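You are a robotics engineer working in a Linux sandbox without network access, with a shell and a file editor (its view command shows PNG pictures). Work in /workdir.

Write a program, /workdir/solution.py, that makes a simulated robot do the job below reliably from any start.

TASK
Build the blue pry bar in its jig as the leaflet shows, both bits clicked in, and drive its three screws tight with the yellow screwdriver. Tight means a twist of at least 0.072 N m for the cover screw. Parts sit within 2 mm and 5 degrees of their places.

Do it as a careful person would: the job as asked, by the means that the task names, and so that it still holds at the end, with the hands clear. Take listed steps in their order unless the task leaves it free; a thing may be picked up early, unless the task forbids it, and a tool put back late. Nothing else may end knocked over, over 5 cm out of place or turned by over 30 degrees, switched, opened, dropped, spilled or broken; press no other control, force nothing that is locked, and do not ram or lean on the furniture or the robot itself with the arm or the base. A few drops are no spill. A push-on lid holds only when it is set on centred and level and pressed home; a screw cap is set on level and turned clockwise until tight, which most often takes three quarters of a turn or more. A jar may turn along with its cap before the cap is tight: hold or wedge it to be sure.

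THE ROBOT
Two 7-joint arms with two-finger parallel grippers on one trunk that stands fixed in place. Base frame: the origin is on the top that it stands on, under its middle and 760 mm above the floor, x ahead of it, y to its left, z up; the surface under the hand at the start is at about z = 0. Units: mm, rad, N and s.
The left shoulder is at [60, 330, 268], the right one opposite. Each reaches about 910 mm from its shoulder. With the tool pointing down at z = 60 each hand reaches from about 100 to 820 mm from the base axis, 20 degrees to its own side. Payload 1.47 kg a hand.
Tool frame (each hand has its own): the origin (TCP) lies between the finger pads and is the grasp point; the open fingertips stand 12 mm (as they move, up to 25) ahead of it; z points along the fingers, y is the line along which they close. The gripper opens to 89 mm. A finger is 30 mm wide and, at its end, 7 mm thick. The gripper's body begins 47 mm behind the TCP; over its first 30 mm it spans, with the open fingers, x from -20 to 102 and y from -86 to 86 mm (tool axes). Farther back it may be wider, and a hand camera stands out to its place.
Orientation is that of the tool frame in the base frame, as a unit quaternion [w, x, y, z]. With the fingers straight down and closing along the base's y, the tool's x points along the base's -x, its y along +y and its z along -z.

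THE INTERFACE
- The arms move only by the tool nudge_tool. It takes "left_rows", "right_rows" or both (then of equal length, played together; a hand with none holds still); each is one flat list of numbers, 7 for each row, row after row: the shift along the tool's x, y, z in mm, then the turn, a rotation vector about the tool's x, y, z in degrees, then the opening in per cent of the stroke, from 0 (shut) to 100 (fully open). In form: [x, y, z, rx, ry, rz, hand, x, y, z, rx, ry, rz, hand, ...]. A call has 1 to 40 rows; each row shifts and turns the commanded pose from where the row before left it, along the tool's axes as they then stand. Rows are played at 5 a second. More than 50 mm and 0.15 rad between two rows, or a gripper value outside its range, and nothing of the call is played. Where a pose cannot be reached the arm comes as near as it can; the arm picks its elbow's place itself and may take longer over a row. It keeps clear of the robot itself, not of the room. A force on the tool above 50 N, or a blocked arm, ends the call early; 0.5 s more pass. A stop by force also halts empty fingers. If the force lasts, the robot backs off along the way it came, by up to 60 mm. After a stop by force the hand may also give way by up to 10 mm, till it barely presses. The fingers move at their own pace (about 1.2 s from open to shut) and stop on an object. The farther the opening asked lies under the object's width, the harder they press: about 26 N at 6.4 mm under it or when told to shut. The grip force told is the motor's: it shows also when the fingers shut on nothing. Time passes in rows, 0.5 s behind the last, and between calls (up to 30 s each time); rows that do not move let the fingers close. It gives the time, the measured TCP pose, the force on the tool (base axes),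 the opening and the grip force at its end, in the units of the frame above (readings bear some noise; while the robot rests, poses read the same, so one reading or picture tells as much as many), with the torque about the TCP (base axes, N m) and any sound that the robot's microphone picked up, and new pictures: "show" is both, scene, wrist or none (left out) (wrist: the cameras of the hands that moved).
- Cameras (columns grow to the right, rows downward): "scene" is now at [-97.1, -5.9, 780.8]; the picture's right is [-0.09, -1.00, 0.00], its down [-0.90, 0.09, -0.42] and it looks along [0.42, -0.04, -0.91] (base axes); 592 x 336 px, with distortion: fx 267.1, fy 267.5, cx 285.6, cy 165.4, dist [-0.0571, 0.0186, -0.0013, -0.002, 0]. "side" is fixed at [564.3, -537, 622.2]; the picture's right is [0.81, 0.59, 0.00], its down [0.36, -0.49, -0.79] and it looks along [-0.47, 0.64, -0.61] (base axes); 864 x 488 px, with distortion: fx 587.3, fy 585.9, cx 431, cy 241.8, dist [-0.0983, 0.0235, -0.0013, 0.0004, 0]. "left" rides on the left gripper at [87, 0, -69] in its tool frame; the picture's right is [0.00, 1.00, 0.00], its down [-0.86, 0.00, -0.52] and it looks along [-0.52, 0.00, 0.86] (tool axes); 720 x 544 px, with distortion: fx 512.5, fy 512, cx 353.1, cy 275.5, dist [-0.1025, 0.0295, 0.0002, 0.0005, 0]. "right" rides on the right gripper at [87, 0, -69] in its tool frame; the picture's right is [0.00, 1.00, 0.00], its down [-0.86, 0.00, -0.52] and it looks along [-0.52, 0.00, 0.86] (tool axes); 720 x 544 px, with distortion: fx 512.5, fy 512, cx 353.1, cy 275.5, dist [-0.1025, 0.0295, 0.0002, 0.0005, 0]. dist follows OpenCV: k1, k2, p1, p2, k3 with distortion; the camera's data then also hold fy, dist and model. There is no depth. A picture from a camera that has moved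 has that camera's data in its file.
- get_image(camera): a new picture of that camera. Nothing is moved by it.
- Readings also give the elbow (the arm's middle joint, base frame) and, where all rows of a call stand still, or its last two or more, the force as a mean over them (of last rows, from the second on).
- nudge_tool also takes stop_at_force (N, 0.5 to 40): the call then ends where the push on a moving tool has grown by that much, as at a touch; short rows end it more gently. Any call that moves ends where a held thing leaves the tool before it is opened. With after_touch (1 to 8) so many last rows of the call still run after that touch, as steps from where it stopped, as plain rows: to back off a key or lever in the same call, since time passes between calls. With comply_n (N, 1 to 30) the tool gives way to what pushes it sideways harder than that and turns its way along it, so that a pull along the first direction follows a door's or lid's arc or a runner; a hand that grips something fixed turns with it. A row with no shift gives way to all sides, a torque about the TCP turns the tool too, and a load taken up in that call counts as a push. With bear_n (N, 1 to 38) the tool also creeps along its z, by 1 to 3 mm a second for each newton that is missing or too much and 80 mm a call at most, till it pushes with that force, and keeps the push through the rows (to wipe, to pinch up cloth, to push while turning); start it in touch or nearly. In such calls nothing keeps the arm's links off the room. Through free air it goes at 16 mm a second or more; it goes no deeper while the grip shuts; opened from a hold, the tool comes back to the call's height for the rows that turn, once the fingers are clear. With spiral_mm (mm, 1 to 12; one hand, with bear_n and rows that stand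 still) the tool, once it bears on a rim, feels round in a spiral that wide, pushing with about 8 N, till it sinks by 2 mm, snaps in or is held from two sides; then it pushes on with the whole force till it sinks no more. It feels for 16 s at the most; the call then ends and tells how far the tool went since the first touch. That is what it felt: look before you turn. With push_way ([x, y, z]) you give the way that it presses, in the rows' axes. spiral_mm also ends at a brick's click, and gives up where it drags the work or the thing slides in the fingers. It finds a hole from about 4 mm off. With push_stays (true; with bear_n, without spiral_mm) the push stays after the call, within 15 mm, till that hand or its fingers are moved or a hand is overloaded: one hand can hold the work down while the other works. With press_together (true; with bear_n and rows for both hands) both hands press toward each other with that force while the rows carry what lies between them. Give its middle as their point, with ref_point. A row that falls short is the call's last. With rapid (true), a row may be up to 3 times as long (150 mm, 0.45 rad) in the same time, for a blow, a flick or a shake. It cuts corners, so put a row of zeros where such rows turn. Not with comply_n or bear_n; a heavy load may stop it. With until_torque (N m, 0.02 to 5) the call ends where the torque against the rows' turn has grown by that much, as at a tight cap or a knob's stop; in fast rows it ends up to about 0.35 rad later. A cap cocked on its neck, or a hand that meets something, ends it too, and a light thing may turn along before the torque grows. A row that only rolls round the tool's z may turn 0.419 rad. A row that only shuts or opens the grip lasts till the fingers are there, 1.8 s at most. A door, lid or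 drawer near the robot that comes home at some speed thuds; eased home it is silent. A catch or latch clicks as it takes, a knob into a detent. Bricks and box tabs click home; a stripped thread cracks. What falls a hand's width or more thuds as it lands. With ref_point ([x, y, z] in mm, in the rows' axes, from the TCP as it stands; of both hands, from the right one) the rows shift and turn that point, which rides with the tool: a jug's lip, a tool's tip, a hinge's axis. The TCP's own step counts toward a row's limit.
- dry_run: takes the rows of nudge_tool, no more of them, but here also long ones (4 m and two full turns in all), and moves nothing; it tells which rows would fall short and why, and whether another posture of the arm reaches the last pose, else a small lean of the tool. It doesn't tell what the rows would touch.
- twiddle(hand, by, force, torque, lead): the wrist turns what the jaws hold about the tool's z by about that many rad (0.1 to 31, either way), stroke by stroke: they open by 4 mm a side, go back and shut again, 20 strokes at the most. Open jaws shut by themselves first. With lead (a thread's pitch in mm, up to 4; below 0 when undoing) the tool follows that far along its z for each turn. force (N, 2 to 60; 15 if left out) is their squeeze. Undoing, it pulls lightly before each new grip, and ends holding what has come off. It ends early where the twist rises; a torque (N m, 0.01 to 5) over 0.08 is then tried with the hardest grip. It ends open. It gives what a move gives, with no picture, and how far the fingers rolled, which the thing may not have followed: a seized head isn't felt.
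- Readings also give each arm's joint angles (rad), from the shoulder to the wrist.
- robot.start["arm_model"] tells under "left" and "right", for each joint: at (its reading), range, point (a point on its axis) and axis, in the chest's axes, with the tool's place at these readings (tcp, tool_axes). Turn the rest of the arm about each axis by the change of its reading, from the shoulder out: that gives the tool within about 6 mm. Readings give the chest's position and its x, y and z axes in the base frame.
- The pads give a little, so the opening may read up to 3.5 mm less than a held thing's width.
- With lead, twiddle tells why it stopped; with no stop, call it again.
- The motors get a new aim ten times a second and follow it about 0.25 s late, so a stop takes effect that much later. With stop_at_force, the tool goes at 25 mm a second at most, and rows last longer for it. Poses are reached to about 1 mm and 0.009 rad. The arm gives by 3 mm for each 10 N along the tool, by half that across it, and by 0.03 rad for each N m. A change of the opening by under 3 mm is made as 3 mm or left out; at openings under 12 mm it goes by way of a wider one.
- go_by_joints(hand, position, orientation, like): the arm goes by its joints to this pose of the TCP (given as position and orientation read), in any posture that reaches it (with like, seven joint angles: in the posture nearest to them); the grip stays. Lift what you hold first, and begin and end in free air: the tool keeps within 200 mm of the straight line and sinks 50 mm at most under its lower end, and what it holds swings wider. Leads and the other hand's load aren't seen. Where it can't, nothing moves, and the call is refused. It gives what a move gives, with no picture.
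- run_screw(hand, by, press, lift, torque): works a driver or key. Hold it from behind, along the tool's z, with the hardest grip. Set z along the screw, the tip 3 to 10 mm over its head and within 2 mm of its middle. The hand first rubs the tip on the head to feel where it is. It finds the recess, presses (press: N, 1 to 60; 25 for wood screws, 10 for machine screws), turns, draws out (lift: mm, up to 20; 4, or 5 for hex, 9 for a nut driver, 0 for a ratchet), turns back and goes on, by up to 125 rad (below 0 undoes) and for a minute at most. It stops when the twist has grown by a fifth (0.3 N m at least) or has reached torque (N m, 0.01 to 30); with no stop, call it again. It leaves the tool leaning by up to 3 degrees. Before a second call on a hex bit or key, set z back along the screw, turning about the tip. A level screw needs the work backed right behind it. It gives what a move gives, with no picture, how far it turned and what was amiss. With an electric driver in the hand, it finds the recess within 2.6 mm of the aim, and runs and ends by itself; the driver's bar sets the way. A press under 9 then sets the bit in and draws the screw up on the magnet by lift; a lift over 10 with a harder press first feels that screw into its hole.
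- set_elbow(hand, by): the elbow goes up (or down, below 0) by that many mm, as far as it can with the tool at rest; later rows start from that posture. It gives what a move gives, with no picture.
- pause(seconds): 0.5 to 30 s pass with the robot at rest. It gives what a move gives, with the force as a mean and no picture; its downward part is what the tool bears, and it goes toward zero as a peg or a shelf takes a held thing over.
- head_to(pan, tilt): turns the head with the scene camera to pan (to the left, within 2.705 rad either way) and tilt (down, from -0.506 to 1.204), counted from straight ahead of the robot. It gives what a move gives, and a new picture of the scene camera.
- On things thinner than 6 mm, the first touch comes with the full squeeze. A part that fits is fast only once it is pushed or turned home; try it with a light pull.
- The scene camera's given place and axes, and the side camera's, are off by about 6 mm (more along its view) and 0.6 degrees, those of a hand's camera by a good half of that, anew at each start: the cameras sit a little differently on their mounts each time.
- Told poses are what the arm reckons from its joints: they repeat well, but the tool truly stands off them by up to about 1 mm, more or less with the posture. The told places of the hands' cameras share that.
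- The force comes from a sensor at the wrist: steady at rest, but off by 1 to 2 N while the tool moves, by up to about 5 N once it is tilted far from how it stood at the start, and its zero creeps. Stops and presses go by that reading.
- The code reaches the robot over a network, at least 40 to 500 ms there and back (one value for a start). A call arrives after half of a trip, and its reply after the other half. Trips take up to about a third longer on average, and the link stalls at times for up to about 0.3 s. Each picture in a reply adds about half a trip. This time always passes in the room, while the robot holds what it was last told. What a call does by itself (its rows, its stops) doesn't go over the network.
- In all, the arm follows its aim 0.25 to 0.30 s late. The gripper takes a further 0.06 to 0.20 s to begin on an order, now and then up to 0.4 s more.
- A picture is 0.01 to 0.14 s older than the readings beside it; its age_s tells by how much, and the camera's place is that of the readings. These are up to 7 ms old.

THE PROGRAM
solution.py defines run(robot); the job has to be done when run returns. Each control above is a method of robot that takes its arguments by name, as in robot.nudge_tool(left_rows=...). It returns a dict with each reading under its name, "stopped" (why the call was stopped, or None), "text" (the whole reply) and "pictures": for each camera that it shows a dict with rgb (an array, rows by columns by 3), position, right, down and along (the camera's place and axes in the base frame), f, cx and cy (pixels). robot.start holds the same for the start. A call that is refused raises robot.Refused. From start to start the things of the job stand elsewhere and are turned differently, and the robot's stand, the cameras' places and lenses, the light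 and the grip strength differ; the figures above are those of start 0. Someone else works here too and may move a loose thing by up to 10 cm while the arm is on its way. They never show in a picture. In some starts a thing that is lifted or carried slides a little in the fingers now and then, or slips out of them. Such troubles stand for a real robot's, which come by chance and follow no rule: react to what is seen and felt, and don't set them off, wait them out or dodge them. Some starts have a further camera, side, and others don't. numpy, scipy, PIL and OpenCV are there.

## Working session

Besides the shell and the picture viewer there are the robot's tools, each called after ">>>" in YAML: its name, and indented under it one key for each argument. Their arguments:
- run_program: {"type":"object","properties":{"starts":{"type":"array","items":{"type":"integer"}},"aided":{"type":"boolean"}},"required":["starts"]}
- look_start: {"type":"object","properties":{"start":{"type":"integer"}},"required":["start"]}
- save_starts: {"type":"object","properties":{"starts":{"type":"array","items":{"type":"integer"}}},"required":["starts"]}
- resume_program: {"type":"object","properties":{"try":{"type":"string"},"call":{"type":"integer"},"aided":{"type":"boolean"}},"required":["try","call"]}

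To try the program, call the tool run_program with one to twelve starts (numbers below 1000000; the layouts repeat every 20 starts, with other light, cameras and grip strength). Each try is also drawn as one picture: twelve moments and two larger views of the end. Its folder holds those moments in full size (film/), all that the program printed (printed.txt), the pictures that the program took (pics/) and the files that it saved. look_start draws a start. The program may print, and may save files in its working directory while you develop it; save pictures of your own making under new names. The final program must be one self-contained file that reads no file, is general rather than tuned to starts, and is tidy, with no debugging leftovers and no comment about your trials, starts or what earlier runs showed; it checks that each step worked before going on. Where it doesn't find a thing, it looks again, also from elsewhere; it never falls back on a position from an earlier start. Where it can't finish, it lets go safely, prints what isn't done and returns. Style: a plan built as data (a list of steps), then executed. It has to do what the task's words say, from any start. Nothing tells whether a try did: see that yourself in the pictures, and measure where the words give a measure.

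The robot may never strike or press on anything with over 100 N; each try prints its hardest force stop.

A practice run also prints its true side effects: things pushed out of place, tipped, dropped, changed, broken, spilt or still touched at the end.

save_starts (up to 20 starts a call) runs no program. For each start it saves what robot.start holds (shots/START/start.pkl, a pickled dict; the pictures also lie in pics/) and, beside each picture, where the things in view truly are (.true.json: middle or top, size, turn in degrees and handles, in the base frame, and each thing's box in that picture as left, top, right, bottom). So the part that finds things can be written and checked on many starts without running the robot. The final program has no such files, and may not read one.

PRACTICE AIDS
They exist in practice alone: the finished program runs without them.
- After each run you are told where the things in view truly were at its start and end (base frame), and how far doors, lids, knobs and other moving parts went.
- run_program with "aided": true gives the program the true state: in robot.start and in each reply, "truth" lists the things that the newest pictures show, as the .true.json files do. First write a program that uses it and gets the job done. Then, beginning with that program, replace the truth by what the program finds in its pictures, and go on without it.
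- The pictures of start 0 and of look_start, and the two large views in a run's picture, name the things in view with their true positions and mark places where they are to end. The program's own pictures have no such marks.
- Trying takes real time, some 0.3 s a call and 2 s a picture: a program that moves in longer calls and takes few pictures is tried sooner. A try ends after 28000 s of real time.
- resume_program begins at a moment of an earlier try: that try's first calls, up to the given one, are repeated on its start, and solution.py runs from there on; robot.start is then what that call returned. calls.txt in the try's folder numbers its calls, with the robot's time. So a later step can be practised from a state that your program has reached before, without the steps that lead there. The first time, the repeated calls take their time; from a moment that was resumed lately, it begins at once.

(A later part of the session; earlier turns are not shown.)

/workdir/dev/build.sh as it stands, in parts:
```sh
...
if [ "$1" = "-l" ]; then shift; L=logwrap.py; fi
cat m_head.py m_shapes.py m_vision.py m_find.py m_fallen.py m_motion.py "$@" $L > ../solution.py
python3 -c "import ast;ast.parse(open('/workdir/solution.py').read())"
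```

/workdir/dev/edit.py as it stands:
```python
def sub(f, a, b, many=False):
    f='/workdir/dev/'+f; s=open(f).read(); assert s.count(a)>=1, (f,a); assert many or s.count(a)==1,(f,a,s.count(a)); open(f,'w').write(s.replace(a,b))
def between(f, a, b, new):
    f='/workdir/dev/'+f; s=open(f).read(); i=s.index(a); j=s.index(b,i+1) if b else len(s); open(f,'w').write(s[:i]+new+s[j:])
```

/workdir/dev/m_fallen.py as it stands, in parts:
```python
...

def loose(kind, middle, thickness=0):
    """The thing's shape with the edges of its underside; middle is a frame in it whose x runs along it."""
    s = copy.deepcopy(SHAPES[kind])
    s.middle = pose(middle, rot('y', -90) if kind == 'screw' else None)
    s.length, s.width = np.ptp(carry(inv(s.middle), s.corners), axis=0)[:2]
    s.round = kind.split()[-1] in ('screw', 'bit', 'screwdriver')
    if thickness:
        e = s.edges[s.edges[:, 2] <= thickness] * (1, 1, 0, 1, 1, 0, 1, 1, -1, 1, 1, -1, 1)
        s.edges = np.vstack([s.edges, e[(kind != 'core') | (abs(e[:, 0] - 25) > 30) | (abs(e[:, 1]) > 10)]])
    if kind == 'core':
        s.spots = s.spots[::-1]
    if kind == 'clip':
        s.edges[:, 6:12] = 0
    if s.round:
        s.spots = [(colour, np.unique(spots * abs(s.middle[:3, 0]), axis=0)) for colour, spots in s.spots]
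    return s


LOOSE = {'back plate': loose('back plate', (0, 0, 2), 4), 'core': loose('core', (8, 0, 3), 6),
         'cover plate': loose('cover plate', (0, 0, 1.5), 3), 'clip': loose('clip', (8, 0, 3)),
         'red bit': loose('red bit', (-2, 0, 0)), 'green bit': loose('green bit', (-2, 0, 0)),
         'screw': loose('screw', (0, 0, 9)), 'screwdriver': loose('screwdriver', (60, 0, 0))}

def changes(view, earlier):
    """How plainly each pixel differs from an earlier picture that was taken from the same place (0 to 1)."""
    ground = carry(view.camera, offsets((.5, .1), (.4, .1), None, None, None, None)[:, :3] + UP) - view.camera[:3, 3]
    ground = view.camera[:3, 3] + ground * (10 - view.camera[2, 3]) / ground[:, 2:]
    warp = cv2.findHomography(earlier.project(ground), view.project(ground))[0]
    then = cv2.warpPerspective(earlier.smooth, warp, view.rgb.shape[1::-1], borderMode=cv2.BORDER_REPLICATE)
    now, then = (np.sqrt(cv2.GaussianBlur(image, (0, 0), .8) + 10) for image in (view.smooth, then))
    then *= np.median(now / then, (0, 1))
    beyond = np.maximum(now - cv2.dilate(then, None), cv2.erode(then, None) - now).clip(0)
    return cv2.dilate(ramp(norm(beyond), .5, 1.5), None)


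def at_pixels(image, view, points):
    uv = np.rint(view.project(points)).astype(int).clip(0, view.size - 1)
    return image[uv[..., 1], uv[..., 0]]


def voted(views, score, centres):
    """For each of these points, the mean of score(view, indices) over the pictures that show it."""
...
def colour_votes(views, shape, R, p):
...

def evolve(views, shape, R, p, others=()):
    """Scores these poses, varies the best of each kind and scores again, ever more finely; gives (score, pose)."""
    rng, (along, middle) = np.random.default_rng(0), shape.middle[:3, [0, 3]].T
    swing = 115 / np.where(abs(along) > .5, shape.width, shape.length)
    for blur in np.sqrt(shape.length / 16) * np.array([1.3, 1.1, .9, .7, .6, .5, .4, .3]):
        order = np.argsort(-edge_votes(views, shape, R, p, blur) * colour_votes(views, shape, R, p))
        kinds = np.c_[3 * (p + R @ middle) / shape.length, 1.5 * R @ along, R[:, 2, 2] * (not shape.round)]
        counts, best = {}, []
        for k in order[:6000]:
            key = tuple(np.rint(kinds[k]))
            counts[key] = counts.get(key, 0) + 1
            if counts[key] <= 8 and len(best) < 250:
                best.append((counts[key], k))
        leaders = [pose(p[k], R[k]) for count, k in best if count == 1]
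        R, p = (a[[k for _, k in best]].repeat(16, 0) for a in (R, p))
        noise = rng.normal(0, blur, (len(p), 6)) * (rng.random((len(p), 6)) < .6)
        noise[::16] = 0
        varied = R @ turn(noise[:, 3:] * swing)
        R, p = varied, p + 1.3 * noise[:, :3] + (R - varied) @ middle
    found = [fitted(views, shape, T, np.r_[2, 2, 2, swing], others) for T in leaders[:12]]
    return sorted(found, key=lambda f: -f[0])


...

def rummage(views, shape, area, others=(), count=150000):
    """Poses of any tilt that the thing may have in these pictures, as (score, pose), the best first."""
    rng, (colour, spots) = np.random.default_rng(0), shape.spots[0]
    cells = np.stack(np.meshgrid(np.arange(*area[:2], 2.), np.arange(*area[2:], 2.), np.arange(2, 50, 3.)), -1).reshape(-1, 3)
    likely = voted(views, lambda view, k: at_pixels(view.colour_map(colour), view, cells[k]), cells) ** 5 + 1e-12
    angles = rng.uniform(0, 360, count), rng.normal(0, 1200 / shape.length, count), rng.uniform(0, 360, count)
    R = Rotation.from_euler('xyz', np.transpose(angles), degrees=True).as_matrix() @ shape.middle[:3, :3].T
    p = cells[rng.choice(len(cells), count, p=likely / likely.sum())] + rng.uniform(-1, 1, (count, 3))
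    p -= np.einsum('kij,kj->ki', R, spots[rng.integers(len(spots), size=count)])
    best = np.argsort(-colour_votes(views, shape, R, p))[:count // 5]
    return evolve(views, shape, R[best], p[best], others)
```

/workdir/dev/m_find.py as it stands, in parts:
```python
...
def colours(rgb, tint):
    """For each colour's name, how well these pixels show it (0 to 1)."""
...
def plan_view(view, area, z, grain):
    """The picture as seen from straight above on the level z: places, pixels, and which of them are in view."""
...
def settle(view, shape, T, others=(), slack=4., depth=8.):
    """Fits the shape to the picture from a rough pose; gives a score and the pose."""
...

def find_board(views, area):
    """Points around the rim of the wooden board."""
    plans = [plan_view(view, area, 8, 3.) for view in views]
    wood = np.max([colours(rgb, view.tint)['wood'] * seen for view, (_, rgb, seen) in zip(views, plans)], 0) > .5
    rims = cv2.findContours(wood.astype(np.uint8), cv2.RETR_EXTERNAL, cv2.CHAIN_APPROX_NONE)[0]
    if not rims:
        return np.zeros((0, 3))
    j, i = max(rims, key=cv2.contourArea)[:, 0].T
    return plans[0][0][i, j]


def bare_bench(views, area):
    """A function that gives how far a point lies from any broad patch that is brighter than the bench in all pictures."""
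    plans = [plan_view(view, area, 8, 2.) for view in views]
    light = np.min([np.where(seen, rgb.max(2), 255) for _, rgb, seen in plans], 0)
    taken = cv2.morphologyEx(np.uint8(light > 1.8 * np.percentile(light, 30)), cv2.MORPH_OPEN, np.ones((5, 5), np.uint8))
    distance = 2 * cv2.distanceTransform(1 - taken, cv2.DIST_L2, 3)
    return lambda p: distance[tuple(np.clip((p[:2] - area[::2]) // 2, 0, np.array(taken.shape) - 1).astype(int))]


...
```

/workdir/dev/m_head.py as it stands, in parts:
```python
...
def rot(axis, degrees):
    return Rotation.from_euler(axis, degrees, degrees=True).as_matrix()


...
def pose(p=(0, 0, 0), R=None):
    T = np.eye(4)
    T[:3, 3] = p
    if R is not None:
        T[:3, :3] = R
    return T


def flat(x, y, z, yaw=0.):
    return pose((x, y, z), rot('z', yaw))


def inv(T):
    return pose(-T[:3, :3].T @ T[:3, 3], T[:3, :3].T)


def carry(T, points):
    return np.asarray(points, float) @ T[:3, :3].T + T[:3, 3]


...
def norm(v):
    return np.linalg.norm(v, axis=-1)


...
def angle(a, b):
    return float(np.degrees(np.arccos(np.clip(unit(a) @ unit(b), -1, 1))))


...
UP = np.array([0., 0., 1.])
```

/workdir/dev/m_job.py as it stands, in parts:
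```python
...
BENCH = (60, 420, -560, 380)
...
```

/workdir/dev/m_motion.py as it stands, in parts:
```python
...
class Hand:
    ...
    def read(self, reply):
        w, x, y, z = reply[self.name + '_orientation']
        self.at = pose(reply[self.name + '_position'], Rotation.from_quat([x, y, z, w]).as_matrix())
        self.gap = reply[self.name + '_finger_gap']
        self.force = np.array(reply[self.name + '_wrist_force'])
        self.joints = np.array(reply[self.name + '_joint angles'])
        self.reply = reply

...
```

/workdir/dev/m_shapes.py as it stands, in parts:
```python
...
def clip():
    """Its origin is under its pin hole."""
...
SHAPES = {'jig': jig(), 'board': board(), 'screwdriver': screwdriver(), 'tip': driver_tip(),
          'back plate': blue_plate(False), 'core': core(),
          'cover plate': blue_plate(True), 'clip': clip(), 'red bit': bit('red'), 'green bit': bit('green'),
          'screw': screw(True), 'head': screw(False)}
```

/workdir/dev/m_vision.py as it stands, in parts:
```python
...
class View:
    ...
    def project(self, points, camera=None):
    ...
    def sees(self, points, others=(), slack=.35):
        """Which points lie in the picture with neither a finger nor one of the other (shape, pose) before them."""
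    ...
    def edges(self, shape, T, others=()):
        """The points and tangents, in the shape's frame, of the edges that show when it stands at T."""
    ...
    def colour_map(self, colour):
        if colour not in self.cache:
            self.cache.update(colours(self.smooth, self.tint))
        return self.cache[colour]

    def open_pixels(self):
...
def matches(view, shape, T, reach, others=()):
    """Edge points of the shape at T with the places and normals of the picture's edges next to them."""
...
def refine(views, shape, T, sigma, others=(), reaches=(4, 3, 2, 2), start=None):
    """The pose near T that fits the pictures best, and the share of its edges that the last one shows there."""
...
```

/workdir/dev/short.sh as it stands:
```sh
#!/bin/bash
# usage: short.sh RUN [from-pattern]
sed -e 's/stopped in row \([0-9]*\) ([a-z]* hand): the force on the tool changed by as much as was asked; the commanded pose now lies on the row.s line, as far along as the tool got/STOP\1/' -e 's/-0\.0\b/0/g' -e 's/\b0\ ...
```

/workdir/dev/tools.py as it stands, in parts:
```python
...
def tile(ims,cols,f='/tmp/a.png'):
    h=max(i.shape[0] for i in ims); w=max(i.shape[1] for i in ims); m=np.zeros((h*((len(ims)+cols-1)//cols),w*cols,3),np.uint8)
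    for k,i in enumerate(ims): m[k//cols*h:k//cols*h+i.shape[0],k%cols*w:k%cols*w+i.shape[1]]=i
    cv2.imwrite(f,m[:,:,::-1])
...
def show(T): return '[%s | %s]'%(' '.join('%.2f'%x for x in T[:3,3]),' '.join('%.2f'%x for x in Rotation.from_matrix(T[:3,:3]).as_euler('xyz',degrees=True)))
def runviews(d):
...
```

```bash
cd /workdir/runs; grep -h DROP 030_start*/dbg.txt | cut -c1-170
```

```text
#31 DROP front screw [215.1, -109.7, 85.7] [197.0, 1.0, 18.0] yaw -76.00 tilt 0 [10.0, 26.0] [9.0, 9.0, 16.0]
#31 DROP front screw [215.1, -109.7, 85.7] [213.0, -96.0, 19.0] yaw 20.00 tilt 78 [12.0, 27.0] [9.0, 9.0, 16.0]
#31 DROP front screw [215.1, -109.7, 85.7] [200.0, -55.0, 18.0] yaw -82.00 tilt 0 [10.0, 26.0] [9.0, 9.0, 16.0]
#42 DROP middle screw [212.3, -73.7, 86.2] [186.0, -80.0, 4.0] yaw -18.00 tilt 78 [-4.0, 11.0] [9.0, 9.0, 16.0]
#42 DROP middle screw [212.3, -73.7, 86.2] [213.0, -96.0, 19.0] yaw 20.00 tilt 78 [12.0, 27.0] [9.0, 9.0, 16.0]
#42 DROP middle screw [212.3, -73.7, 86.2] [200.0, -56.0, 18.0] yaw -82.00 tilt 0 [10.0, 26.0] [9.0, 9.0, 16.0]
#60 DROP rear screw [205.0, -67.1, 83.7] [186.0, -80.0, 4.0] yaw -18.00 tilt 78 [-4.0, 11.0] [9.0, 9.0, 16.0]
#60 DROP rear screw [205.0, -67.1, 83.7] [213.0, -96.0, 19.0] yaw 20.00 tilt 78 [12.0, 27.0] [9.0, 9.0, 16.0]
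#60 DROP rear screw [205.0, -67.1, 83.7] [206.0, -68.0, 16.0] yaw -82.00 tilt 0 [8.0, 24.0] [9.0, 9.0, 16.0]
#70 DROP green bit [237.5, 2.2, 82.6] [202.0, 19.0, 11.0] yaw -117.00 tilt 0 [8.0, 14.0] [25.0, 7.0, 6.0]
#116 DROP back plate [303.1, 42.8, 82.0] [305.0, 48.0, 29.0] yaw 136.00 tilt 4 [16.0, 41.0] [159.0, 22.0, 15.0]
#31 DROP front screw [194.5, -10.0, 83.9] [205.0, -25.0, 8.0] yaw 28.00 tilt 180 [0.0, 16.0] [9.0, 9.0, 16.0]
#31 DROP front screw [194.5, -10.0, 83.9] [195.0, 111.0, 18.0] yaw -94.00 tilt 0 [10.0, 26.0] [9.0, 9.0, 16.0]
#31 DROP front screw [194.5, -10.0, 83.9] [193.0, 83.0, 18.0] yaw -94.00 tilt 0 [10.0, 26.0] [9.0, 9.0, 16.0]
#41 DROP middle screw [192.7, 45.6, 83.9] [205.0, -25.0, 8.0] yaw 28.00 tilt 180 [0.0, 16.0] [9.0, 9.0, 16.0]
#41 DROP middle screw [192.7, 45.6, 83.9] [195.0, 111.0, 18.0] yaw -94.00 tilt 0 [10.0, 26.0] [9.0, 9.0, 16.0]
#41 DROP middle screw [192.7, 45.6, 83.9] [181.0, -26.0, 3.0] yaw -153.00 tilt 78 [-4.0, 11.0] [9.0, 9.0, 16.0]
#51 DROP rear screw [192.5, 29.7, 86.6] [205.0, -25.0, 8.0] yaw 28.00 tilt 180 [0.0, 16.0] [9.0, 9.0, 16.0]
#51 DROP rear screw [192.5, 29.7, 86.6] [208.0, 57.0, 8.0] yaw 96.00 tilt 180 [0.0, 16.0] [9.0, 9.0, 16.0]
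#51 DROP rear screw [192.5, 29.7, 86.6] [181.0, -26.0, 3.0] yaw -153.00 tilt 78 [-4.0, 11.0] [9.0, 9.0, 16.0]
#61 DROP green bit [198.2, 83.0, 83.3] [207.0, 80.0, 11.0] yaw 126.00 tilt 60 [6.0, 16.0] [25.0, 7.0, 6.0]
#77 DROP red bit [199.8, 119.5, 82.9] [192.0, 127.0, 11.0] yaw -55.00 tilt 180 [8.0, 14.0] [25.0, 7.0, 6.0]
#87 DROP clip [202.4, 194.2, 83.6] [200.0, 204.0, 19.0] yaw -96.00 tilt 0 [16.0, 22.0] [53.0, 12.0, 6.0]
#102 DROP back plate [224.6, 69.4, 82.0] [226.0, 77.0, 19.0] yaw -83.00 tilt 8 [0.0, 38.0] [159.0, 22.0, 15.0]
#112 DROP core [254.1, 74.8, 82.0] [263.0, 98.0, 17.0] yaw -92.00 tilt 9 [0.0, 34.0] [186.0, 22.0, 6.0]
#122 DROP cover plate [270.9, 49.4, 83.2] [278.0, 57.0, 14.0] yaw -94.00 tilt 21 [-1.0, 30.0] [159.0, 22.0, 3.0]
#31 DROP front screw [213.8, -114.7, 85.2] [211.0, 5.0, 18.0] yaw -85.00 tilt 0 [10.0, 26.0] [9.0, 9.0, 16.0]
#31 DROP front screw [213.8, -114.7, 85.2] [212.0, -23.0, 18.0] yaw -73.00 tilt 0 [10.0, 26.0] [9.0, 9.0, 16.0]
#31 DROP front screw [213.8, -114.7, 85.2] [227.0, -105.0, 19.0] yaw 26.00 tilt 78 [12.0, 27.0] [9.0, 9.0, 16.0]
#42 DROP middle screw [211.6, -49.9, 83.9] [211.0, 5.0, 18.0] yaw -85.00 tilt 0 [10.0, 26.0] [9.0, 9.0, 16.0]
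#42 DROP middle screw [211.6, -49.9, 83.9] [203.0, -40.0, 12.0] yaw -56.00 tilt 78 [4.0, 19.0] [9.0, 9.0, 16.0]
#42 DROP middle screw [211.6, -49.9, 83.9] [227.0, -105.0, 19.0] yaw 26.00 tilt 78 [12.0, 27.0] [9.0, 9.0, 16.0]
#52 DROP rear screw [207.9, -40.3, 85.7] [203.0, -49.0, 11.0] yaw -83.00 tilt 78 [4.0, 19.0] [9.0, 9.0, 16.0]
#52 DROP rear screw [207.9, -40.3, 85.7] [202.0, -39.0, 12.0] yaw -57.00 tilt 78 [4.0, 19.0] [9.0, 9.0, 16.0]
#52 DROP rear screw [207.9, -40.3, 85.7] [227.0, -105.0, 19.0] yaw 26.00 tilt 78 [12.0, 27.0] [9.0, 9.0, 16.0]
#62 DROP green bit [211.7, -80.9, 84.1] [182.0, -72.0, 3.0] yaw -67.00 tilt 120 [-2.0, 8.0] [25.0, 7.0, 6.0]
#72 DROP red bit [209.6, -73.1, 84.6] [222.0, -73.0, 7.0] yaw -106.00 tilt 31 [-2.0, 17.0] [25.0, 7.0, 6.0]
#82 DROP clip [206.7, -28.0, 87.4] [206.0, -16.0, 21.0] yaw -92.00 tilt 25 [13.0, 30.0] [53.0, 12.0, 6.0]
#107 DROP back plate [232.9, -50.4, 82.0] [238.0, -25.0, 25.0] yaw -87.00 tilt 1 [16.0, 34.0] [159.0, 22.0, 15.0]
#117 DROP core [247.1, -81.5, 82.0] [261.0, -75.0, 13.0] yaw -94.00 tilt 6 [0.0, 26.0] [186.0, 22.0, 6.0]
#127 DROP cover plate [297.3, -13.9, 83.0] [308.0, 4.0, 15.0] yaw -87.00 tilt 30 [8.0, 22.0] [159.0, 22.0, 3.0]
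#30 DROP front screw [216.5, -67.1, 83.5] [242.0, -99.0, 7.0] yaw -27.00 tilt 36 [-2.0, 17.0] [9.0, 9.0, 16.0]
#30 DROP front screw [216.5, -67.1, 83.5] [214.0, -54.0, 18.0] yaw -89.00 tilt 0 [10.0, 26.0] [9.0, 9.0, 16.0]
#30 DROP front screw [216.5, -67.1, 83.5] [215.0, -82.0, 18.0] yaw -89.00 tilt 0 [10.0, 26.0] [9.0, 9.0, 16.0]
#40 DROP middle screw [222.8, -124.6, 86.4] [242.0, -99.0, 7.0] yaw -27.00 tilt 36 [-2.0, 17.0] [9.0, 9.0, 16.0]
#40 DROP middle screw [222.8, -124.6, 86.4] [225.0, -125.0, 8.0] yaw -127.00 tilt 0 [0.0, 16.0] [9.0, 9.0, 16.0]
#40 DROP middle screw [222.8, -124.6, 86.4] [215.0, -82.0, 18.0] yaw -89.00 tilt 0 [10.0, 26.0] [9.0, 9.0, 16.0]
#62 DROP rear screw [219.9, -104.3, 84.6] [242.0, -99.0, 7.0] yaw -27.00 tilt 36 [-2.0, 17.0] [9.0, 9.0, 16.0]
#62 DROP rear screw [219.9, -104.3, 84.6] [225.0, -125.0, 8.0] yaw -127.00 tilt 0 [0.0, 16.0] [9.0, 9.0, 16.0]
#62 DROP rear screw [219.9, -104.3, 84.6] [218.0, -107.0, 3.0] yaw -41.00 tilt 78 [-4.0, 11.0] [9.0, 9.0, 16.0]
#72 DROP green bit [219.1, -80.6, 83.5] [224.0, -63.0, 11.0] yaw -116.00 tilt 0 [8.0, 14.0] [25.0, 7.0, 6.0]
#82 DROP red bit [216.1, -14.8, 83.1] [213.0, -10.0, 16.0] yaw -87.00 tilt 64 [6.0, 26.0] [25.0, 7.0, 6.0]
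#92 DROP clip [222.6, -54.8, 86.7] [242.0, -57.0, 11.0] yaw -56.00 tilt 0 [8.0, 14.0] [53.0, 12.0, 6.0]
#117 DROP back plate [247.7, -62.4, 82.0] [250.0, -39.0, 25.0] yaw -90.00 tilt 5 [16.0, 33.0] [159.0, 22.0, 15.0]
#127 DROP core [283.4, -28.4, 82.0] [287.0, -21.0, 19.0] yaw -89.00 tilt 8 [8.0, 31.0] [186.0, 22.0, 6.0]
#137 DROP cover plate [306.8, -52.0, 83.0] [311.0, -44.0, 18.0] yaw -89.00 tilt 9 [3.0, 32.0] [159.0, 22.0, 3.0]
```

```bash
cd /workdir
cat > /tmp/e1.py <<'E'
exec(open('/workdir/dev/edit.py').read())
between('m_fallen.py','def loose(','LOOSE =','''def loose(kind, middle, thickness=0):
    """The thing's shape with the edges of its underside; middle is a frame in it whose x runs along it."""
    s = copy.deepcopy(SHAPES[kind])
    s.middle = pose(middle, rot('y', -90) if kind == 'screw' else None)
    s.length, s.width = np.ptp(carry(inv(s.middle), s.corners), axis=0)[:2]
    s.round = not thickness
    e = s.edges[(s.edges[:, 2] <= thickness) | (kind == 'clip')] * (1, 1, 1, 1, 1, 1, 1, 1, -1, 1, 1, -1, 1)
    e[:, 2] -= thickness if kind == 'clip' else e[:, 2]
    if s.round:
        s.spots = [(colour, np.unique(spots * abs(s.middle[:3, 0]), axis=0)) for colour, spots in s.spots]
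    else:
        s.edges = np.vstack([s.edges, e[(kind != 'core') | (abs(e[:, 0] - 25) > 30) | (abs(e[:, 1]) > 10)]])
    if kind == 'core':
        s.spots = s.spots[::-1]
    if kind == 'screw':
        s.spots.insert(0, ('new', s.spots[0][1]))
    s.points = s.edges[np.random.default_rng(0).permutation(len(s.edges))[:700], :3]
    return s


''')
sub('m_fallen.py',"loose('clip', (8, 0, 3))","loose('clip', (8, 0, 3), 1.2)")
sub('m_fallen.py','def changes(','''class Ground:
    """The height of some (shape, pose) over each square mm of the bench."""

    CORNER = np.array([0, -700])

    def __init__(self, things):
        self.heights = np.zeros((600, 1300), np.float32)
        for shape, T in things:
            (x0, y0), (x1, y1) = self.cells(np.percentile(carry(T, shape.corners), (0, 100), axis=0)).T
            patch = self.heights[x0:x1 + 1, y0:y1 + 1]
            xy = np.moveaxis(np.mgrid[x0:x1 + 1, y0:y1 + 1], 0, -1) + self.CORNER
            for planes in shape.solids:
                planes = planes @ inv(T)
                rise = np.where(abs(planes[:, 2]) < 1e-6, 1e-6, planes[:, 2])
                z = -(xy @ planes[:, :2].T + planes[:, 3]) / rise
                top = z[..., rise > 0].min(-1)
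                np.maximum(patch, top * (top > z[..., rise < 0].max(-1)), out=patch)
        self.lowest, self.highest = (f(self.heights, np.ones((7, 7), np.uint8)) for f in (cv2.erode, cv2.dilate))

    def cells(self, points):
        return np.moveaxis(np.rint(points[..., :2] - self.CORNER).astype(int).clip(0, (599, 1299)), -1, 0)

    def clearance(self, points, heights=None):
        """How far the lowest of these points stands over the ground."""
        return (points[..., 2] - (self.heights if heights is None else heights)[tuple(self.cells(points))]).min(-1)

    def bears(self, shape, R, p):
        """How well the shape rests on the ground in these poses, neither sunk into it nor afloat."""
        points = shape.points[:50] @ R.transpose(0, 2, 1) + p[:, None]
        off = self.clearance(points, self.highest).clip(0) - self.clearance(points, self.lowest).clip(None, 0)
        return .4 + .6 * np.exp(-(off / 4) ** 2)


def changes(''')
between('m_fallen.py','def evolve(','    rng, (along','''def evolve(views, shape, R, p, ground):
    """Scores these poses, varies the best of each kind and scores again, ever more finely; gives (score, pose)."""
''')
sub('m_fallen.py',"* colour_votes(views, shape, R, p))\n        kinds","* colour_votes(views, shape, R, p) * ground.bears(shape, R, p))\n        kinds")
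between('m_fallen.py','    found = [fitted(','def rummage','''    found = [fitted(views, shape, T, np.r_[2, 2, 2, swing], ground) for T in leaders[:16]]
    return sorted(found, key=lambda f: -f[0])


def fitted(views, shape, T, sigma, ground):
    """The pose near T that fits those of the pictures that show it, with its score."""
    views = [view for view in views if view.sees(carry(T, shape.middle[None, :3, 3]))[0]]
    T = refine(views, shape, T, sigma, reaches=(3, 2, 2))[0] if views else T

    def share(view, _):
        away = matches(view, shape, T, 2)[3]
        return np.array([(abs(away) < 1.2).sum() / (len(away) + 5)])
    R, p = T[None, :3, :3], T[None, :3, 3]
    score = voted(views, share, p + R @ shape.middle[:3, 3]) * colour_votes(views, shape, R, p) * ground.bears(shape, R, p)
    return float(score[0]), T


''')
between('m_fallen.py','def rummage(',None,'''def rummage(views, shape, area, ground, count=150000):
    """Poses of any tilt that the thing may have in these pictures, as (score, pose), the best first."""
    rng, (colour, spots) = np.random.default_rng(0), shape.spots[0]
    cells = np.stack(np.meshgrid(np.arange(*area[:2], 2.), np.arange(*area[2:], 2.), np.arange(2, 56, 3.)), -1).reshape(-1, 3)
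    cells = cells[abs(ground.clearance(cells[:, None], ground.lowest) - 18) < 22]
    likely = voted(views, lambda view, k: at_pixels(view.colour_map(colour), view, cells[k]), cells) ** 5 + 1e-12
    angles = rng.uniform(0, 360, count), rng.normal(0, 1200 / shape.length, count), rng.uniform(0, 360, count)
    R = Rotation.from_euler('xyz', np.transpose(angles), degrees=True).as_matrix() @ shape.middle[:3, :3].T
    p = cells[rng.choice(len(cells), count, p=likely / likely.sum())] + rng.uniform(-1, 1, (count, 3))
    p -= np.einsum('kij,kj->ki', R, spots[rng.integers(len(spots), size=count)])
    best = np.argsort(-colour_votes(views, shape, R, p) * ground.bears(shape, R, p))[:count // 5]
    return evolve(views, shape, R[best], p[best], ground)
''')
sub('m_vision.py',"""            self.cache.update(colours(self.smooth, self.tint))
""","""            self.cache.update(colours(self.smooth, self.tint))
            self.cache.setdefault('new', self.cache['grey'])
""")
between('m_find.py','def find_board(','def bare_bench','''def find_board(views, area):
    """The wooden board's pose, from the outline of its colour."""
    plans = [plan_view(view, area, 8, 2.) for view in views]
    wood = np.max([colours(rgb, view.tint)['wood'] * seen for view, (_, rgb, seen) in zip(views, plans)], 0) > .5
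    wood = cv2.morphologyEx(np.uint8(wood), cv2.MORPH_OPEN, np.ones((5, 5), np.uint8))
    rims = cv2.findContours(cv2.dilate(wood, np.ones((15, 15), np.uint8)), cv2.RETR_EXTERNAL, cv2.CHAIN_APPROX_NONE)[0]
    inside = cv2.drawContours(np.zeros_like(wood), sorted(rims, key=cv2.contourArea)[-1:], -1, 1, -1)
    middle, _, yaw = cv2.minAreaRect(np.float32(plans[0][0][wood * inside > 0, :2]))
    view = min(views, key=lambda view: norm(view.project((*middle, 8)) - view.centre))
    return max((settle(view, SHAPES['board'], flat(*middle, 0, yaw + a), slack=9, depth=0) for a in (0, 90, 180, 270)),
               key=lambda f: f[0])


''')
E
python3 /tmp/e1.py
cat > dev/t_board.py <<'E'
exec(open('/workdir/dev/tools.py').read())
for d in sorted(glob.glob('/workdir/runs/02[5789]*')+glob.glob('/workdir/runs/030*')):
    V=[v for v in runviews(d)]
    M={v.hand:(v.reply['mounts'][v.hand],v.reply['tints'][v.hand]) for v in V}
    S=[v for v in V if v.tool[2,3]>300 and angle(v.tool[:3,2],-UP)>20]
    for k in range(0,len(S)-2,3):
        vs=S[k:k+3]
        if M[vs[0].hand][1] is None: continue
        for v in vs: v.camera=v.tool@M[v.hand][0]; v.tint=M[v.hand][1]
        t=time.time(); s,T=find_board(vs,BENCH)
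        print(d[-12:],vs[0].hand,vs[0].n,'%.2f'%s,show(T),'%.1fs'%(time.time()-t))
E
OMP_NUM_THREADS=1 timeout 500 python3 dev/t_board.py 2>&1 | tail -70
```

```text
/028_start82 left 37 0.59 [268.30 85.11 -0.42 | -0.03 -0.13 -92.03] 0.2s
/028_start82 left 171 0.84 [268.31 85.74 -0.40 | -0.39 -0.32 -92.15] 0.2s
/028_start82 left 182 0.76 [268.43 85.82 -0.11 | -0.51 -0.02 -92.11] 0.2s
/028_start82 left 199 0.80 [268.65 86.20 -0.35 | -0.28 -0.17 -92.04] 0.2s
/028_start82 left 216 0.79 [268.80 85.80 -0.40 | -0.25 -0.14 -92.14] 0.2s
/028_start84 left 16 0.65 [201.66 34.08 -0.47 | -0.36 0.17 -87.73] 0.2s
/028_start84 left 59 0.70 [202.73 34.06 -0.99 | -0.29 -0.38 -87.73] 0.2s
/028_start93 right 6 0.76 [258.43 113.90 -1.75 | -0.24 0.01 -84.78] 0.2s
/028_start93 right 37 0.81 [258.27 114.10 -1.76 | -0.30 0.00 -84.85] 0.2s
/028_start93 right 164 0.87 [258.66 114.13 -1.68 | -0.25 -0.00 -84.90] 0.2s
/028_start93 left 191 0.88 [258.65 114.53 -1.19 | -0.28 0.14 -84.50] 0.2s
/028_start93 left 231 0.82 [259.38 114.32 -1.41 | -0.16 0.09 -84.56] 0.2s
/028_start93 left 254 0.86 [259.30 114.22 -1.64 | -0.38 0.04 -84.58] 0.2s
/028_start93 left 275 0.82 [259.35 114.36 -1.39 | -0.23 -0.02 -84.57] 0.2s
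/028_start93 left 297 0.89 [258.90 113.68 -1.02 | -0.29 -0.26 -84.61] 0.2s
029_start101 left 6 0.64 [265.43 67.70 -0.10 | -0.12 -0.42 -90.15] 0.2s
029_start101 right 15 0.66 [266.27 71.04 -0.36 | -0.36 0.20 -90.08] 0.2s
029_start101 right 222 0.63 [265.23 71.01 -0.52 | -0.26 0.29 -90.29] 0.2s
029_start101 right 258 0.71 [265.55 70.44 -0.72 | -0.31 0.19 -90.17] 0.2s
029_start101 left 359 0.88 [265.10 68.15 -0.34 | -0.17 -0.33 -90.24] 0.2s
029_start104 right 16 0.10 [225.85 139.60 -0.62 | -0.18 0.17 -105.58] 0.2s
029_start104 right 19 0.44 [204.21 5.21 0.57 | -0.23 -0.03 -87.68] 0.2s
029_start104 right 25 0.67 [203.74 33.41 -0.43 | -0.31 -0.31 -87.72] 0.2s
029_start104 right 28 0.66 [203.16 33.45 -0.13 | -0.24 -0.18 -87.80] 0.2s
029_start104 right 34 0.67 [203.03 33.66 -0.13 | -0.19 -0.01 -87.87] 0.2s
029_start104 right 40 0.11 [205.60 150.38 -0.08 | -0.08 -0.21 -92.67] 0.2s
029_start104 right 43 0.36 [205.15 -22.90 -0.30 | -0.54 -0.22 92.01] 0.2s
029_start104 right 49 0.14 [203.16 86.75 -1.39 | -0.03 0.36 -91.83] 0.2s
029_start104 right 52 0.68 [202.95 33.26 -0.32 | -0.08 -0.03 -87.69] 0.2s
029_start110 right 14 0.66 [225.77 -36.05 -1.02 | -0.13 -0.13 -90.16] 0.2s
029_start110 right 17 0.67 [225.55 -36.20 -1.20 | 0.08 -0.18 -90.20] 0.2s
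029_start110 right 23 0.64 [225.08 -36.68 -0.49 | -0.13 -0.18 -90.03] 0.2s
029_start110 right 26 0.66 [225.18 -36.30 -0.61 | 0.03 -0.09 -90.20] 0.2s
029_start110 right 32 0.55 [224.97 -36.09 0.47 | -0.14 -0.04 -90.19] 0.2s
029_start110 right 38 0.68 [225.56 -36.47 -0.72 | -0.00 -0.33 -90.14] 0.2s
029_start110 right 41 0.43 [225.86 -64.34 -0.38 | 0.20 -0.24 -90.06] 0.2s
029_start110 right 47 0.66 [225.55 -36.18 -0.67 | -0.03 -0.06 -90.17] 0.2s
029_start110 right 50 0.65 [225.78 -36.09 -0.89 | -0.08 -0.02 -90.09] 0.2s
029_start113 left 7 0.21 [255.49 176.32 -0.88 | -0.39 -0.03 -83.95] 0.2s
029_start113 right 16 0.69 [257.49 113.27 -0.11 | -0.42 0.10 -84.75] 0.2s
029_start113 right 208 0.63 [257.31 113.42 -0.47 | -0.67 -0.04 -84.72] 0.2s
029_start113 right 280 0.73 [258.09 113.46 -0.57 | -0.87 -0.13 -84.76] 0.2s
029_start113 left 349 0.43 [260.60 125.23 -1.17 | -0.01 0.38 -84.45] 0.2s
s/030_start1 left 7 0.68 [268.34 67.37 -0.14 | 0.15 -0.59 -90.31] 0.2s
s/030_start1 right 16 0.70 [265.48 68.16 -0.40 | -0.40 -0.20 -90.32] 0.2s
s/030_start1 left 50 0.73 [260.53 45.53 -0.19 | -0.02 -0.07 -87.11] 0.2s
s/030_start1 left 80 0.72 [260.66 45.89 -0.55 | -0.03 -0.63 -86.94] 0.2s
s/030_start1 left 91 0.70 [260.61 45.61 -0.05 | -0.00 -0.38 -86.94] 0.2s
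s/030_start1 right 106 0.71 [256.81 45.59 -0.14 | -0.38 -0.26 -87.03] 0.2s
s/030_start1 right 124 0.73 [257.64 45.61 -0.14 | -0.26 -0.26 -87.08] 0.2s
s/030_start1 left 133 0.75 [260.48 45.34 -0.14 | 0.02 -0.04 -87.13] 0.2s
s/030_start1 left 145 0.77 [260.68 46.13 -0.79 | -0.24 -0.33 -86.98] 0.2s
s/030_start1 right 160 0.75 [257.29 45.14 -0.66 | -0.30 -0.28 -87.05] 0.2s
s/030_start1 left 169 0.73 [260.13 45.22 -0.28 | -0.18 -0.55 -86.92] 0.2s
s/030_start3 left 7 0.66 [261.78 178.69 -0.47 | -0.34 -0.03 -93.58] 0.2s
s/030_start3 right 16 0.74 [262.75 178.08 -0.47 | -0.12 -0.03 -93.75] 0.2s
s/030_start3 right 92 0.76 [262.56 178.39 -0.63 | -0.29 -0.11 -93.78] 0.2s
s/030_start3 right 127 0.70 [263.14 178.10 -0.49 | -0.38 0.03 -93.80] 0.2s
s/030_start3 left 136 0.75 [261.82 179.50 -0.50 | -0.48 0.08 -93.76] 0.2s
s/030_start5 left 7 0.67 [273.29 63.13 -0.65 | -0.37 -0.32 -90.11] 0.2s
s/030_start5 right 16 0.66 [276.83 63.25 -0.24 | -0.06 0.17 -89.98] 0.2s
s/030_start5 right 92 0.71 [274.17 49.51 -0.76 | 0.18 -0.27 -87.88] 0.2s
s/030_start5 right 137 0.77 [273.14 50.03 -0.53 | -0.27 -0.22 -87.85] 0.2s
s/030_start5 left 146 0.80 [270.98 50.01 -0.57 | -0.62 -0.30 -87.94] 0.2s
s/030_start6 left 6 0.76 [275.79 18.25 -0.82 | 0.03 -0.17 -88.60] 0.2s
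s/030_start6 right 15 0.72 [275.89 19.92 0.13 | -0.30 0.49 -88.52] 0.2s
s/030_start6 left 52 0.68 [276.20 18.62 -0.93 | 0.04 -0.00 -88.51] 0.2s
s/030_start6 right 102 0.71 [276.09 20.36 -0.09 | -0.30 -0.15 -88.39] 0.2s
s/030_start6 right 147 0.83 [275.88 20.45 0.03 | -0.19 0.20 -88.51] 0.2s
s/030_start6 left 156 0.79 [276.22 18.84 -1.29 | -0.12 -0.27 -88.56] 0.2s
```

```bash
cd /workdir; grep -n -i "trouble\|stop\|HEARD" runs/030_start1/dbg.txt | cut -c1-200 | head; cat > /tmp/t.py <<'E'
exec(open('/workdir/dev/tools.py').read())
ims=[]
for d,n,h in (('029_start104',16,'right'),('029_start104',40,'right'),('029_start113',7,'left'),('029_start110',41,'right')):
    V=runviews('/workdir/runs/'+d); M={v.hand:(v.reply['mounts'][v.hand],v.reply['tints'][v.hand]) for v in V}
    vs=[v for v in V if v.n>=n][:3]
    for v in vs: v.camera=v.tool@M[v.hand][0]; v.tint=M[v.hand][1]
    plans=[plan_view(v,BENCH,8,2.) for v in vs]
    row=[np.uint8(rgb*seen[...,None]) for _,rgb,seen in plans]
    wood=np.max([colours(rgb,v.tint)['wood']*seen for v,(_,rgb,seen) in zip(vs,plans)],0)
    ims+=[row[0],row[1],np.uint8(255*wood)[...,None].repeat(3,2)]
tile(ims,3)
E
OMP_NUM_THREADS=1 python3 /tmp/t.py
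```

```text
35:#45 TROUBLE the rear screw is not where it was
60:#75 TROUBLE the left hand stopped short: stopped in row 2 (left hand): the force on the tool passed its limit at 50 N (the readings are from after the stop); the commanded pose is now the measured 
65:#84 TROUBLE the red bit is not where it was
71:#86 TROUBLE the clip is not where it was
78:#98 TROUBLE a finger met something at the clip
91:#119 TROUBLE the core is not where it was
96:#136 TROUBLE the core is not where it was
102:#140 TROUBLE a finger met something at the cover plate
110:#157 TROUBLE a finger met something at the cover plate
```

View /tmp/a.png

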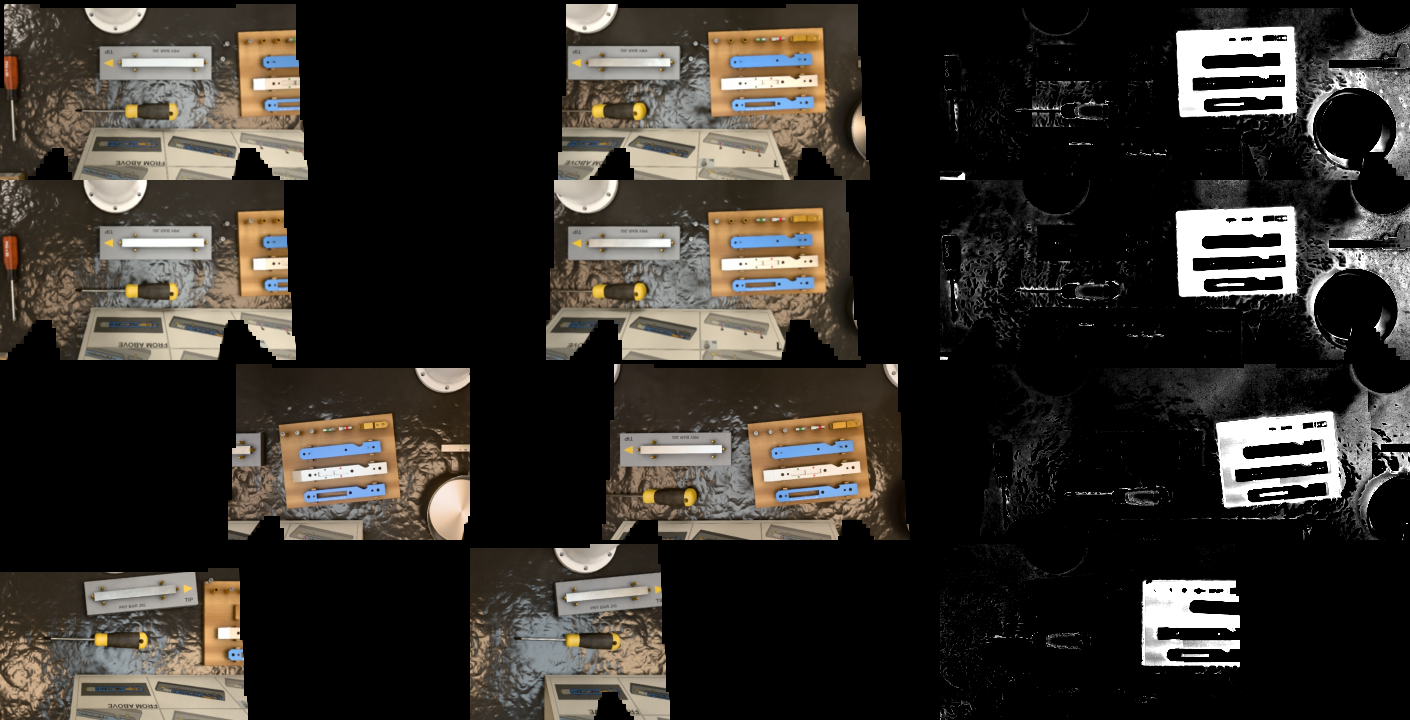

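```bash
cd /workdir; dev/short.sh 030_start1 | sed -n 14,64p; dev/short.sh 030_start5 | grep -n "TROUBLE\|gripped\|second\|DROP" | head -30
```

```text
#25   rests [201.4 -2.9 10.0|0 0 0]
#28   gripped -0.65 9.10 [0.2, 2.1, 0.6]
#31 DROP front screw [215.1, -109.7, 85.7] [197.0, 1.0, 18.0] yaw -76.00 tilt 0 [10.0, 26.0] [9.0, 9.0, 16.0]
#31 DROP front screw [215.1, -109.7, 85.7] [213.0, -96.0, 19.0] yaw 20.00 tilt 78 [12.0, 27.0] [9.0, 9.0, 16.0]
#31 DROP front screw [215.1, -109.7, 85.7] [200.0, -55.0, 18.0] yaw -82.00 tilt 0 [10.0, 26.0] [9.0, 9.0, 16.0]
#33 == step 4 ('middle screw', 1) cpu 5
#33 screw survey 1.58 [202.9 -3.8 9.0|0 0 0] 1.44 [202.9 24.0 9.0|0 0 0] 1.34 [202.4 -32.1 9.0|0 0 0] 0.48 [371.8 -56.0 9.0|0 0 0]
#33   hand left 0.00 71.64
#34   first 0.92 [191.6 -4.4 0|0 0 0] 0.16 [156.7 46.3 0|0 0 0]
#34   hand left 0.00 66.63
#35   first 1.00 [195.4 -56.9 0|0 0 0] 0.97 [192.6 3.6 0|0 0 0]
#36   second 0.64 [196.0 0.4 9.7|0 0 0]
#36   rests [196.2 0.3 10.0|0 0 0]
#39   gripped 0.45 8.80 [-0.2, 3.0, 1.7]
#42 DROP middle screw [212.3, -73.7, 86.2] [186.0, -80.0, 4.0] yaw -18.00 tilt 78 [-4.0, 11.0] [9.0, 9.0, 16.0]
#42 DROP middle screw [212.3, -73.7, 86.2] [213.0, -96.0, 19.0] yaw 20.00 tilt 78 [12.0, 27.0] [9.0, 9.0, 16.0]
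#42 DROP middle screw [212.3, -73.7, 86.2] [200.0, -56.0, 18.0] yaw -82.00 tilt 0 [10.0, 26.0] [9.0, 9.0, 16.0]
#44 == step 5 ('rear screw', 2) cpu 7
#44 screw survey 1.58 [202.9 -3.8 9.0|0 0 0] 1.44 [202.9 24.0 9.0|0 0 0] 1.34 [202.4 -32.1 9.0|0 0 0] 0.48 [371.8 -56.0 9.0|0 0 0]
#44   hand left 0.00 79.28
#45   first 0.16 [157.0 46.9 0|0 0 0]
#45 TROUBLE the rear screw is not where it was
#52 jig 0.93 [236.9 -201.7 0.3|-0.2 -0.5 -90.2] 0.93 [236.9 -201.7 0.3|-0.2 -0.6 -90.2]
#52 screw survey 0.91 [202.3 -57.2 9.0|0 0 0] 0.47 [162.6 -93.4 0|0 0 0] 0.43 [375.5 359.2 0|0 0 0] 0.35 [371.7 -60.5 9.0|0 0 0]
#52   hand left 0.00 85.20
#53   first 0.92 [194.7 -52.9 0|0 0 0] 0.31 [204.3 -94.6 0|0 0 0]
#54   second 0.88 [198.8 -55.9 10.4|0 0 0]
#54   rests [198.6 -55.8 10.0|0 0 0]
#57   gripped 0.67 8.80 [-0.1, 0.3, 0.8]
#60 DROP rear screw [205.0, -67.1, 83.7] [186.0, -80.0, 4.0] yaw -18.00 tilt 78 [-4.0, 11.0] [9.0, 9.0, 16.0]
#60 DROP rear screw [205.0, -67.1, 83.7] [213.0, -96.0, 19.0] yaw 20.00 tilt 78 [12.0, 27.0] [9.0, 9.0, 16.0]
#60 DROP rear screw [205.0, -67.1, 83.7] [206.0, -68.0, 16.0] yaw -82.00 tilt 0 [8.0, 24.0] [9.0, 9.0, 16.0]
#62 == step 6 ('green bit', 3) cpu 12
#62 green bit survey 1.40 [240.8 30.8 6.0|0 0 91.5] 1.21 [240.9 28.5 5.7|-0.1 0 -81.0] 0.50 [293.0 22.2 18.1|0 0 93.3] 0.39 [295.4 9.3 6.2|-0.1 0 -86.2]
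#62   hand left -88.47 58.49
#63   first 0.72 [238.7 32.6 16.4|0 0.3 92.6] 0.27 [273.3 26.4 18.5|0 0 92.6]
#64   second 0.60 [237.4 34.4 11.5|0.1 0.3 92.7]
#64   rests [237.3 34.5 11.2|0.1 0.3 92.4]
#67   gripped 0.79 7.30 [-0.5, 0.4, 0.6]
#70 DROP green bit [237.5, 2.2, 82.6] [202.0, 19.0, 11.0] yaw -117.00 tilt 0 [8.0, 14.0] [25.0, 7.0, 6.0]
#72 == step 7 ('red bit', 4) cpu 18
#72 red bit survey 0.86 [270.2 52.5 5.9|0 0 -96.2] 0.62 [291.8 49.2 18.1|0 0 -87.1] 0.58 [270.9 58.4 5.9|0 0 86.3] 0.56 [291.4 52.7 18.0|0 0 94.0]
#72   hand left -96.21 69.64
#73   first 0.49 [264.3 51.5 17.6|0.1 -0.1 -96.8] 0.40 [289.1 51.6 18.2|-0.2 -0.1 -86.0]
#74   second 0.39 [267.9 56.6 2.6|0.1 -0.1 -95.6]
#74   rests [267.9 56.4 3.2|0.1 -0.1 -94.9]
#75 TROUBLE the left hand stopped short: stopped in row 2 (left hand): the force on the tool passed its limit at 50 N (the readings are from after the stop); the commande
#82 jig 0.95 [236.4 -201.0 0.4|-0.6 -0.3 -90.1] 0.95 [236.4 -201.0 0.4|-0.7 -0.3 -90.1]
#82 red bit survey 0.59 [269.1 47.6 17.9|0 0 -102.1] 0.38 [274.7 59.1 5.9|0 0 91.4] 0.36 [289.1 47.6 34.1|0 0 94.0] 0.35 [274.2 48.9 18.1|0 0 -129.9]
#82   hand left 93.99 45.57
#84   first 0.28 [270.4 54.1 18.3|-0.1 0 93.5] 0.27 [287.7 55.1 22.1|0 0 90.7]
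13:#25   second 0.73 [212.3 -35.0 10.5|0 0 0]
15:#28   gripped -0.75 9.40 [-0.2, -0.6, 0.2]
16:#31 DROP front screw [213.8, -114.7, 85.2] [211.0, 5.0, 18.0] yaw -85.00 tilt 0 [10.0, 26.0] [9.0, 9.0, 16.0]
17:#31 DROP front screw [213.8, -114.7, 85.2] [212.0, -23.0, 18.0] yaw -73.00 tilt 0 [10.0, 26.0] [9.0, 9.0, 16.0]
18:#31 DROP front screw [213.8, -114.7, 85.2] [227.0, -105.0, 19.0] yaw 26.00 tilt 78 [12.0, 27.0] [9.0, 9.0, 16.0]
25:#36   second 0.66 [212.8 -22.6 10.8|0 0 0]
27:#39   gripped 1.03 9.00 [-0.1, 0.3, 0.4]
28:#42 DROP middle screw [211.6, -49.9, 83.9] [211.0, 5.0, 18.0] yaw -85.00 tilt 0 [10.0, 26.0] [9.0, 9.0, 16.0]
29:#42 DROP middle screw [211.6, -49.9, 83.9] [203.0, -40.0, 12.0] yaw -56.00 tilt 78 [4.0, 19.0] [9.0, 9.0, 16.0]
30:#42 DROP middle screw [211.6, -49.9, 83.9] [227.0, -105.0, 19.0] yaw 26.00 tilt 78 [12.0, 27.0] [9.0, 9.0, 16.0]
35:#46   second 0.65 [211.3 5.2 10.1|0 0 0]
37:#49   gripped 0.51 9.40 [-0.2, 1.0, 0]
38:#52 DROP rear screw [207.9, -40.3, 85.7] [203.0, -49.0, 11.0] yaw -83.00 tilt 78 [4.0, 19.0] [9.0, 9.0, 16.0]
39:#52 DROP rear screw [207.9, -40.3, 85.7] [202.0, -39.0, 12.0] yaw -57.00 tilt 78 [4.0, 19.0] [9.0, 9.0, 16.0]
40:#52 DROP rear screw [207.9, -40.3, 85.7] [227.0, -105.0, 19.0] yaw 26.00 tilt 78 [12.0, 27.0] [9.0, 9.0, 16.0]
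45:#56   second 0.75 [209.7 39.1 20.1|0 0 92.1]
47:#59   gripped 0.35 7.00 [-0.2, 0, 0.2]
48:#62 DROP green bit [211.7, -80.9, 84.1] [182.0, -72.0, 3.0] yaw -67.00 tilt 120 [-2.0, 8.0] [25.0, 7.0, 6.0]
53:#66   second 0.66 [209.3 72.3 19.1|0 0.1 -84.7]
55:#69   gripped 0.34 7.00 [-0.2, 0.1, 0.2]
56:#72 DROP red bit [209.6, -73.1, 84.6] [222.0, -73.0, 7.0] yaw -106.00 tilt 31 [-2.0, 17.0] [25.0, 7.0, 6.0]
61:#76   second 0.78 [209.3 131.8 15.9|-0.1 0 -90.3]
63:#79   gripped 0.76 11.30 [0, 0.1, 0]
65:#82 DROP clip [206.7, -28.0, 87.4] [206.0, -16.0, 21.0] yaw -92.00 tilt 25 [13.0, 30.0] [53.0, 12.0, 6.0]
71:#101   second 0.86 [251.7 57.5 15.3|0.2 0 -88.2]
72:#104   gripped 1.23 21.80 [-0.2, 0.5, 0]
73:#107 DROP back plate [232.9, -50.4, 82.0] [238.0, -25.0, 25.0] yaw -87.00 tilt 1 [16.0, 34.0] [159.0, 22.0, 15.0]
78:#111   second 0.80 [292.8 66.2 16.4|-0.3 -0.4 -88.3]
79:#114   gripped 0.18 21.80 [0.3, 0.1, -0.1]
80:#117 DROP core [247.1, -81.5, 82.0] [261.0, -75.0, 13.0] yaw -94.00 tilt 6 [0, 26.0] [186.0, 22.0, 6.0]
```

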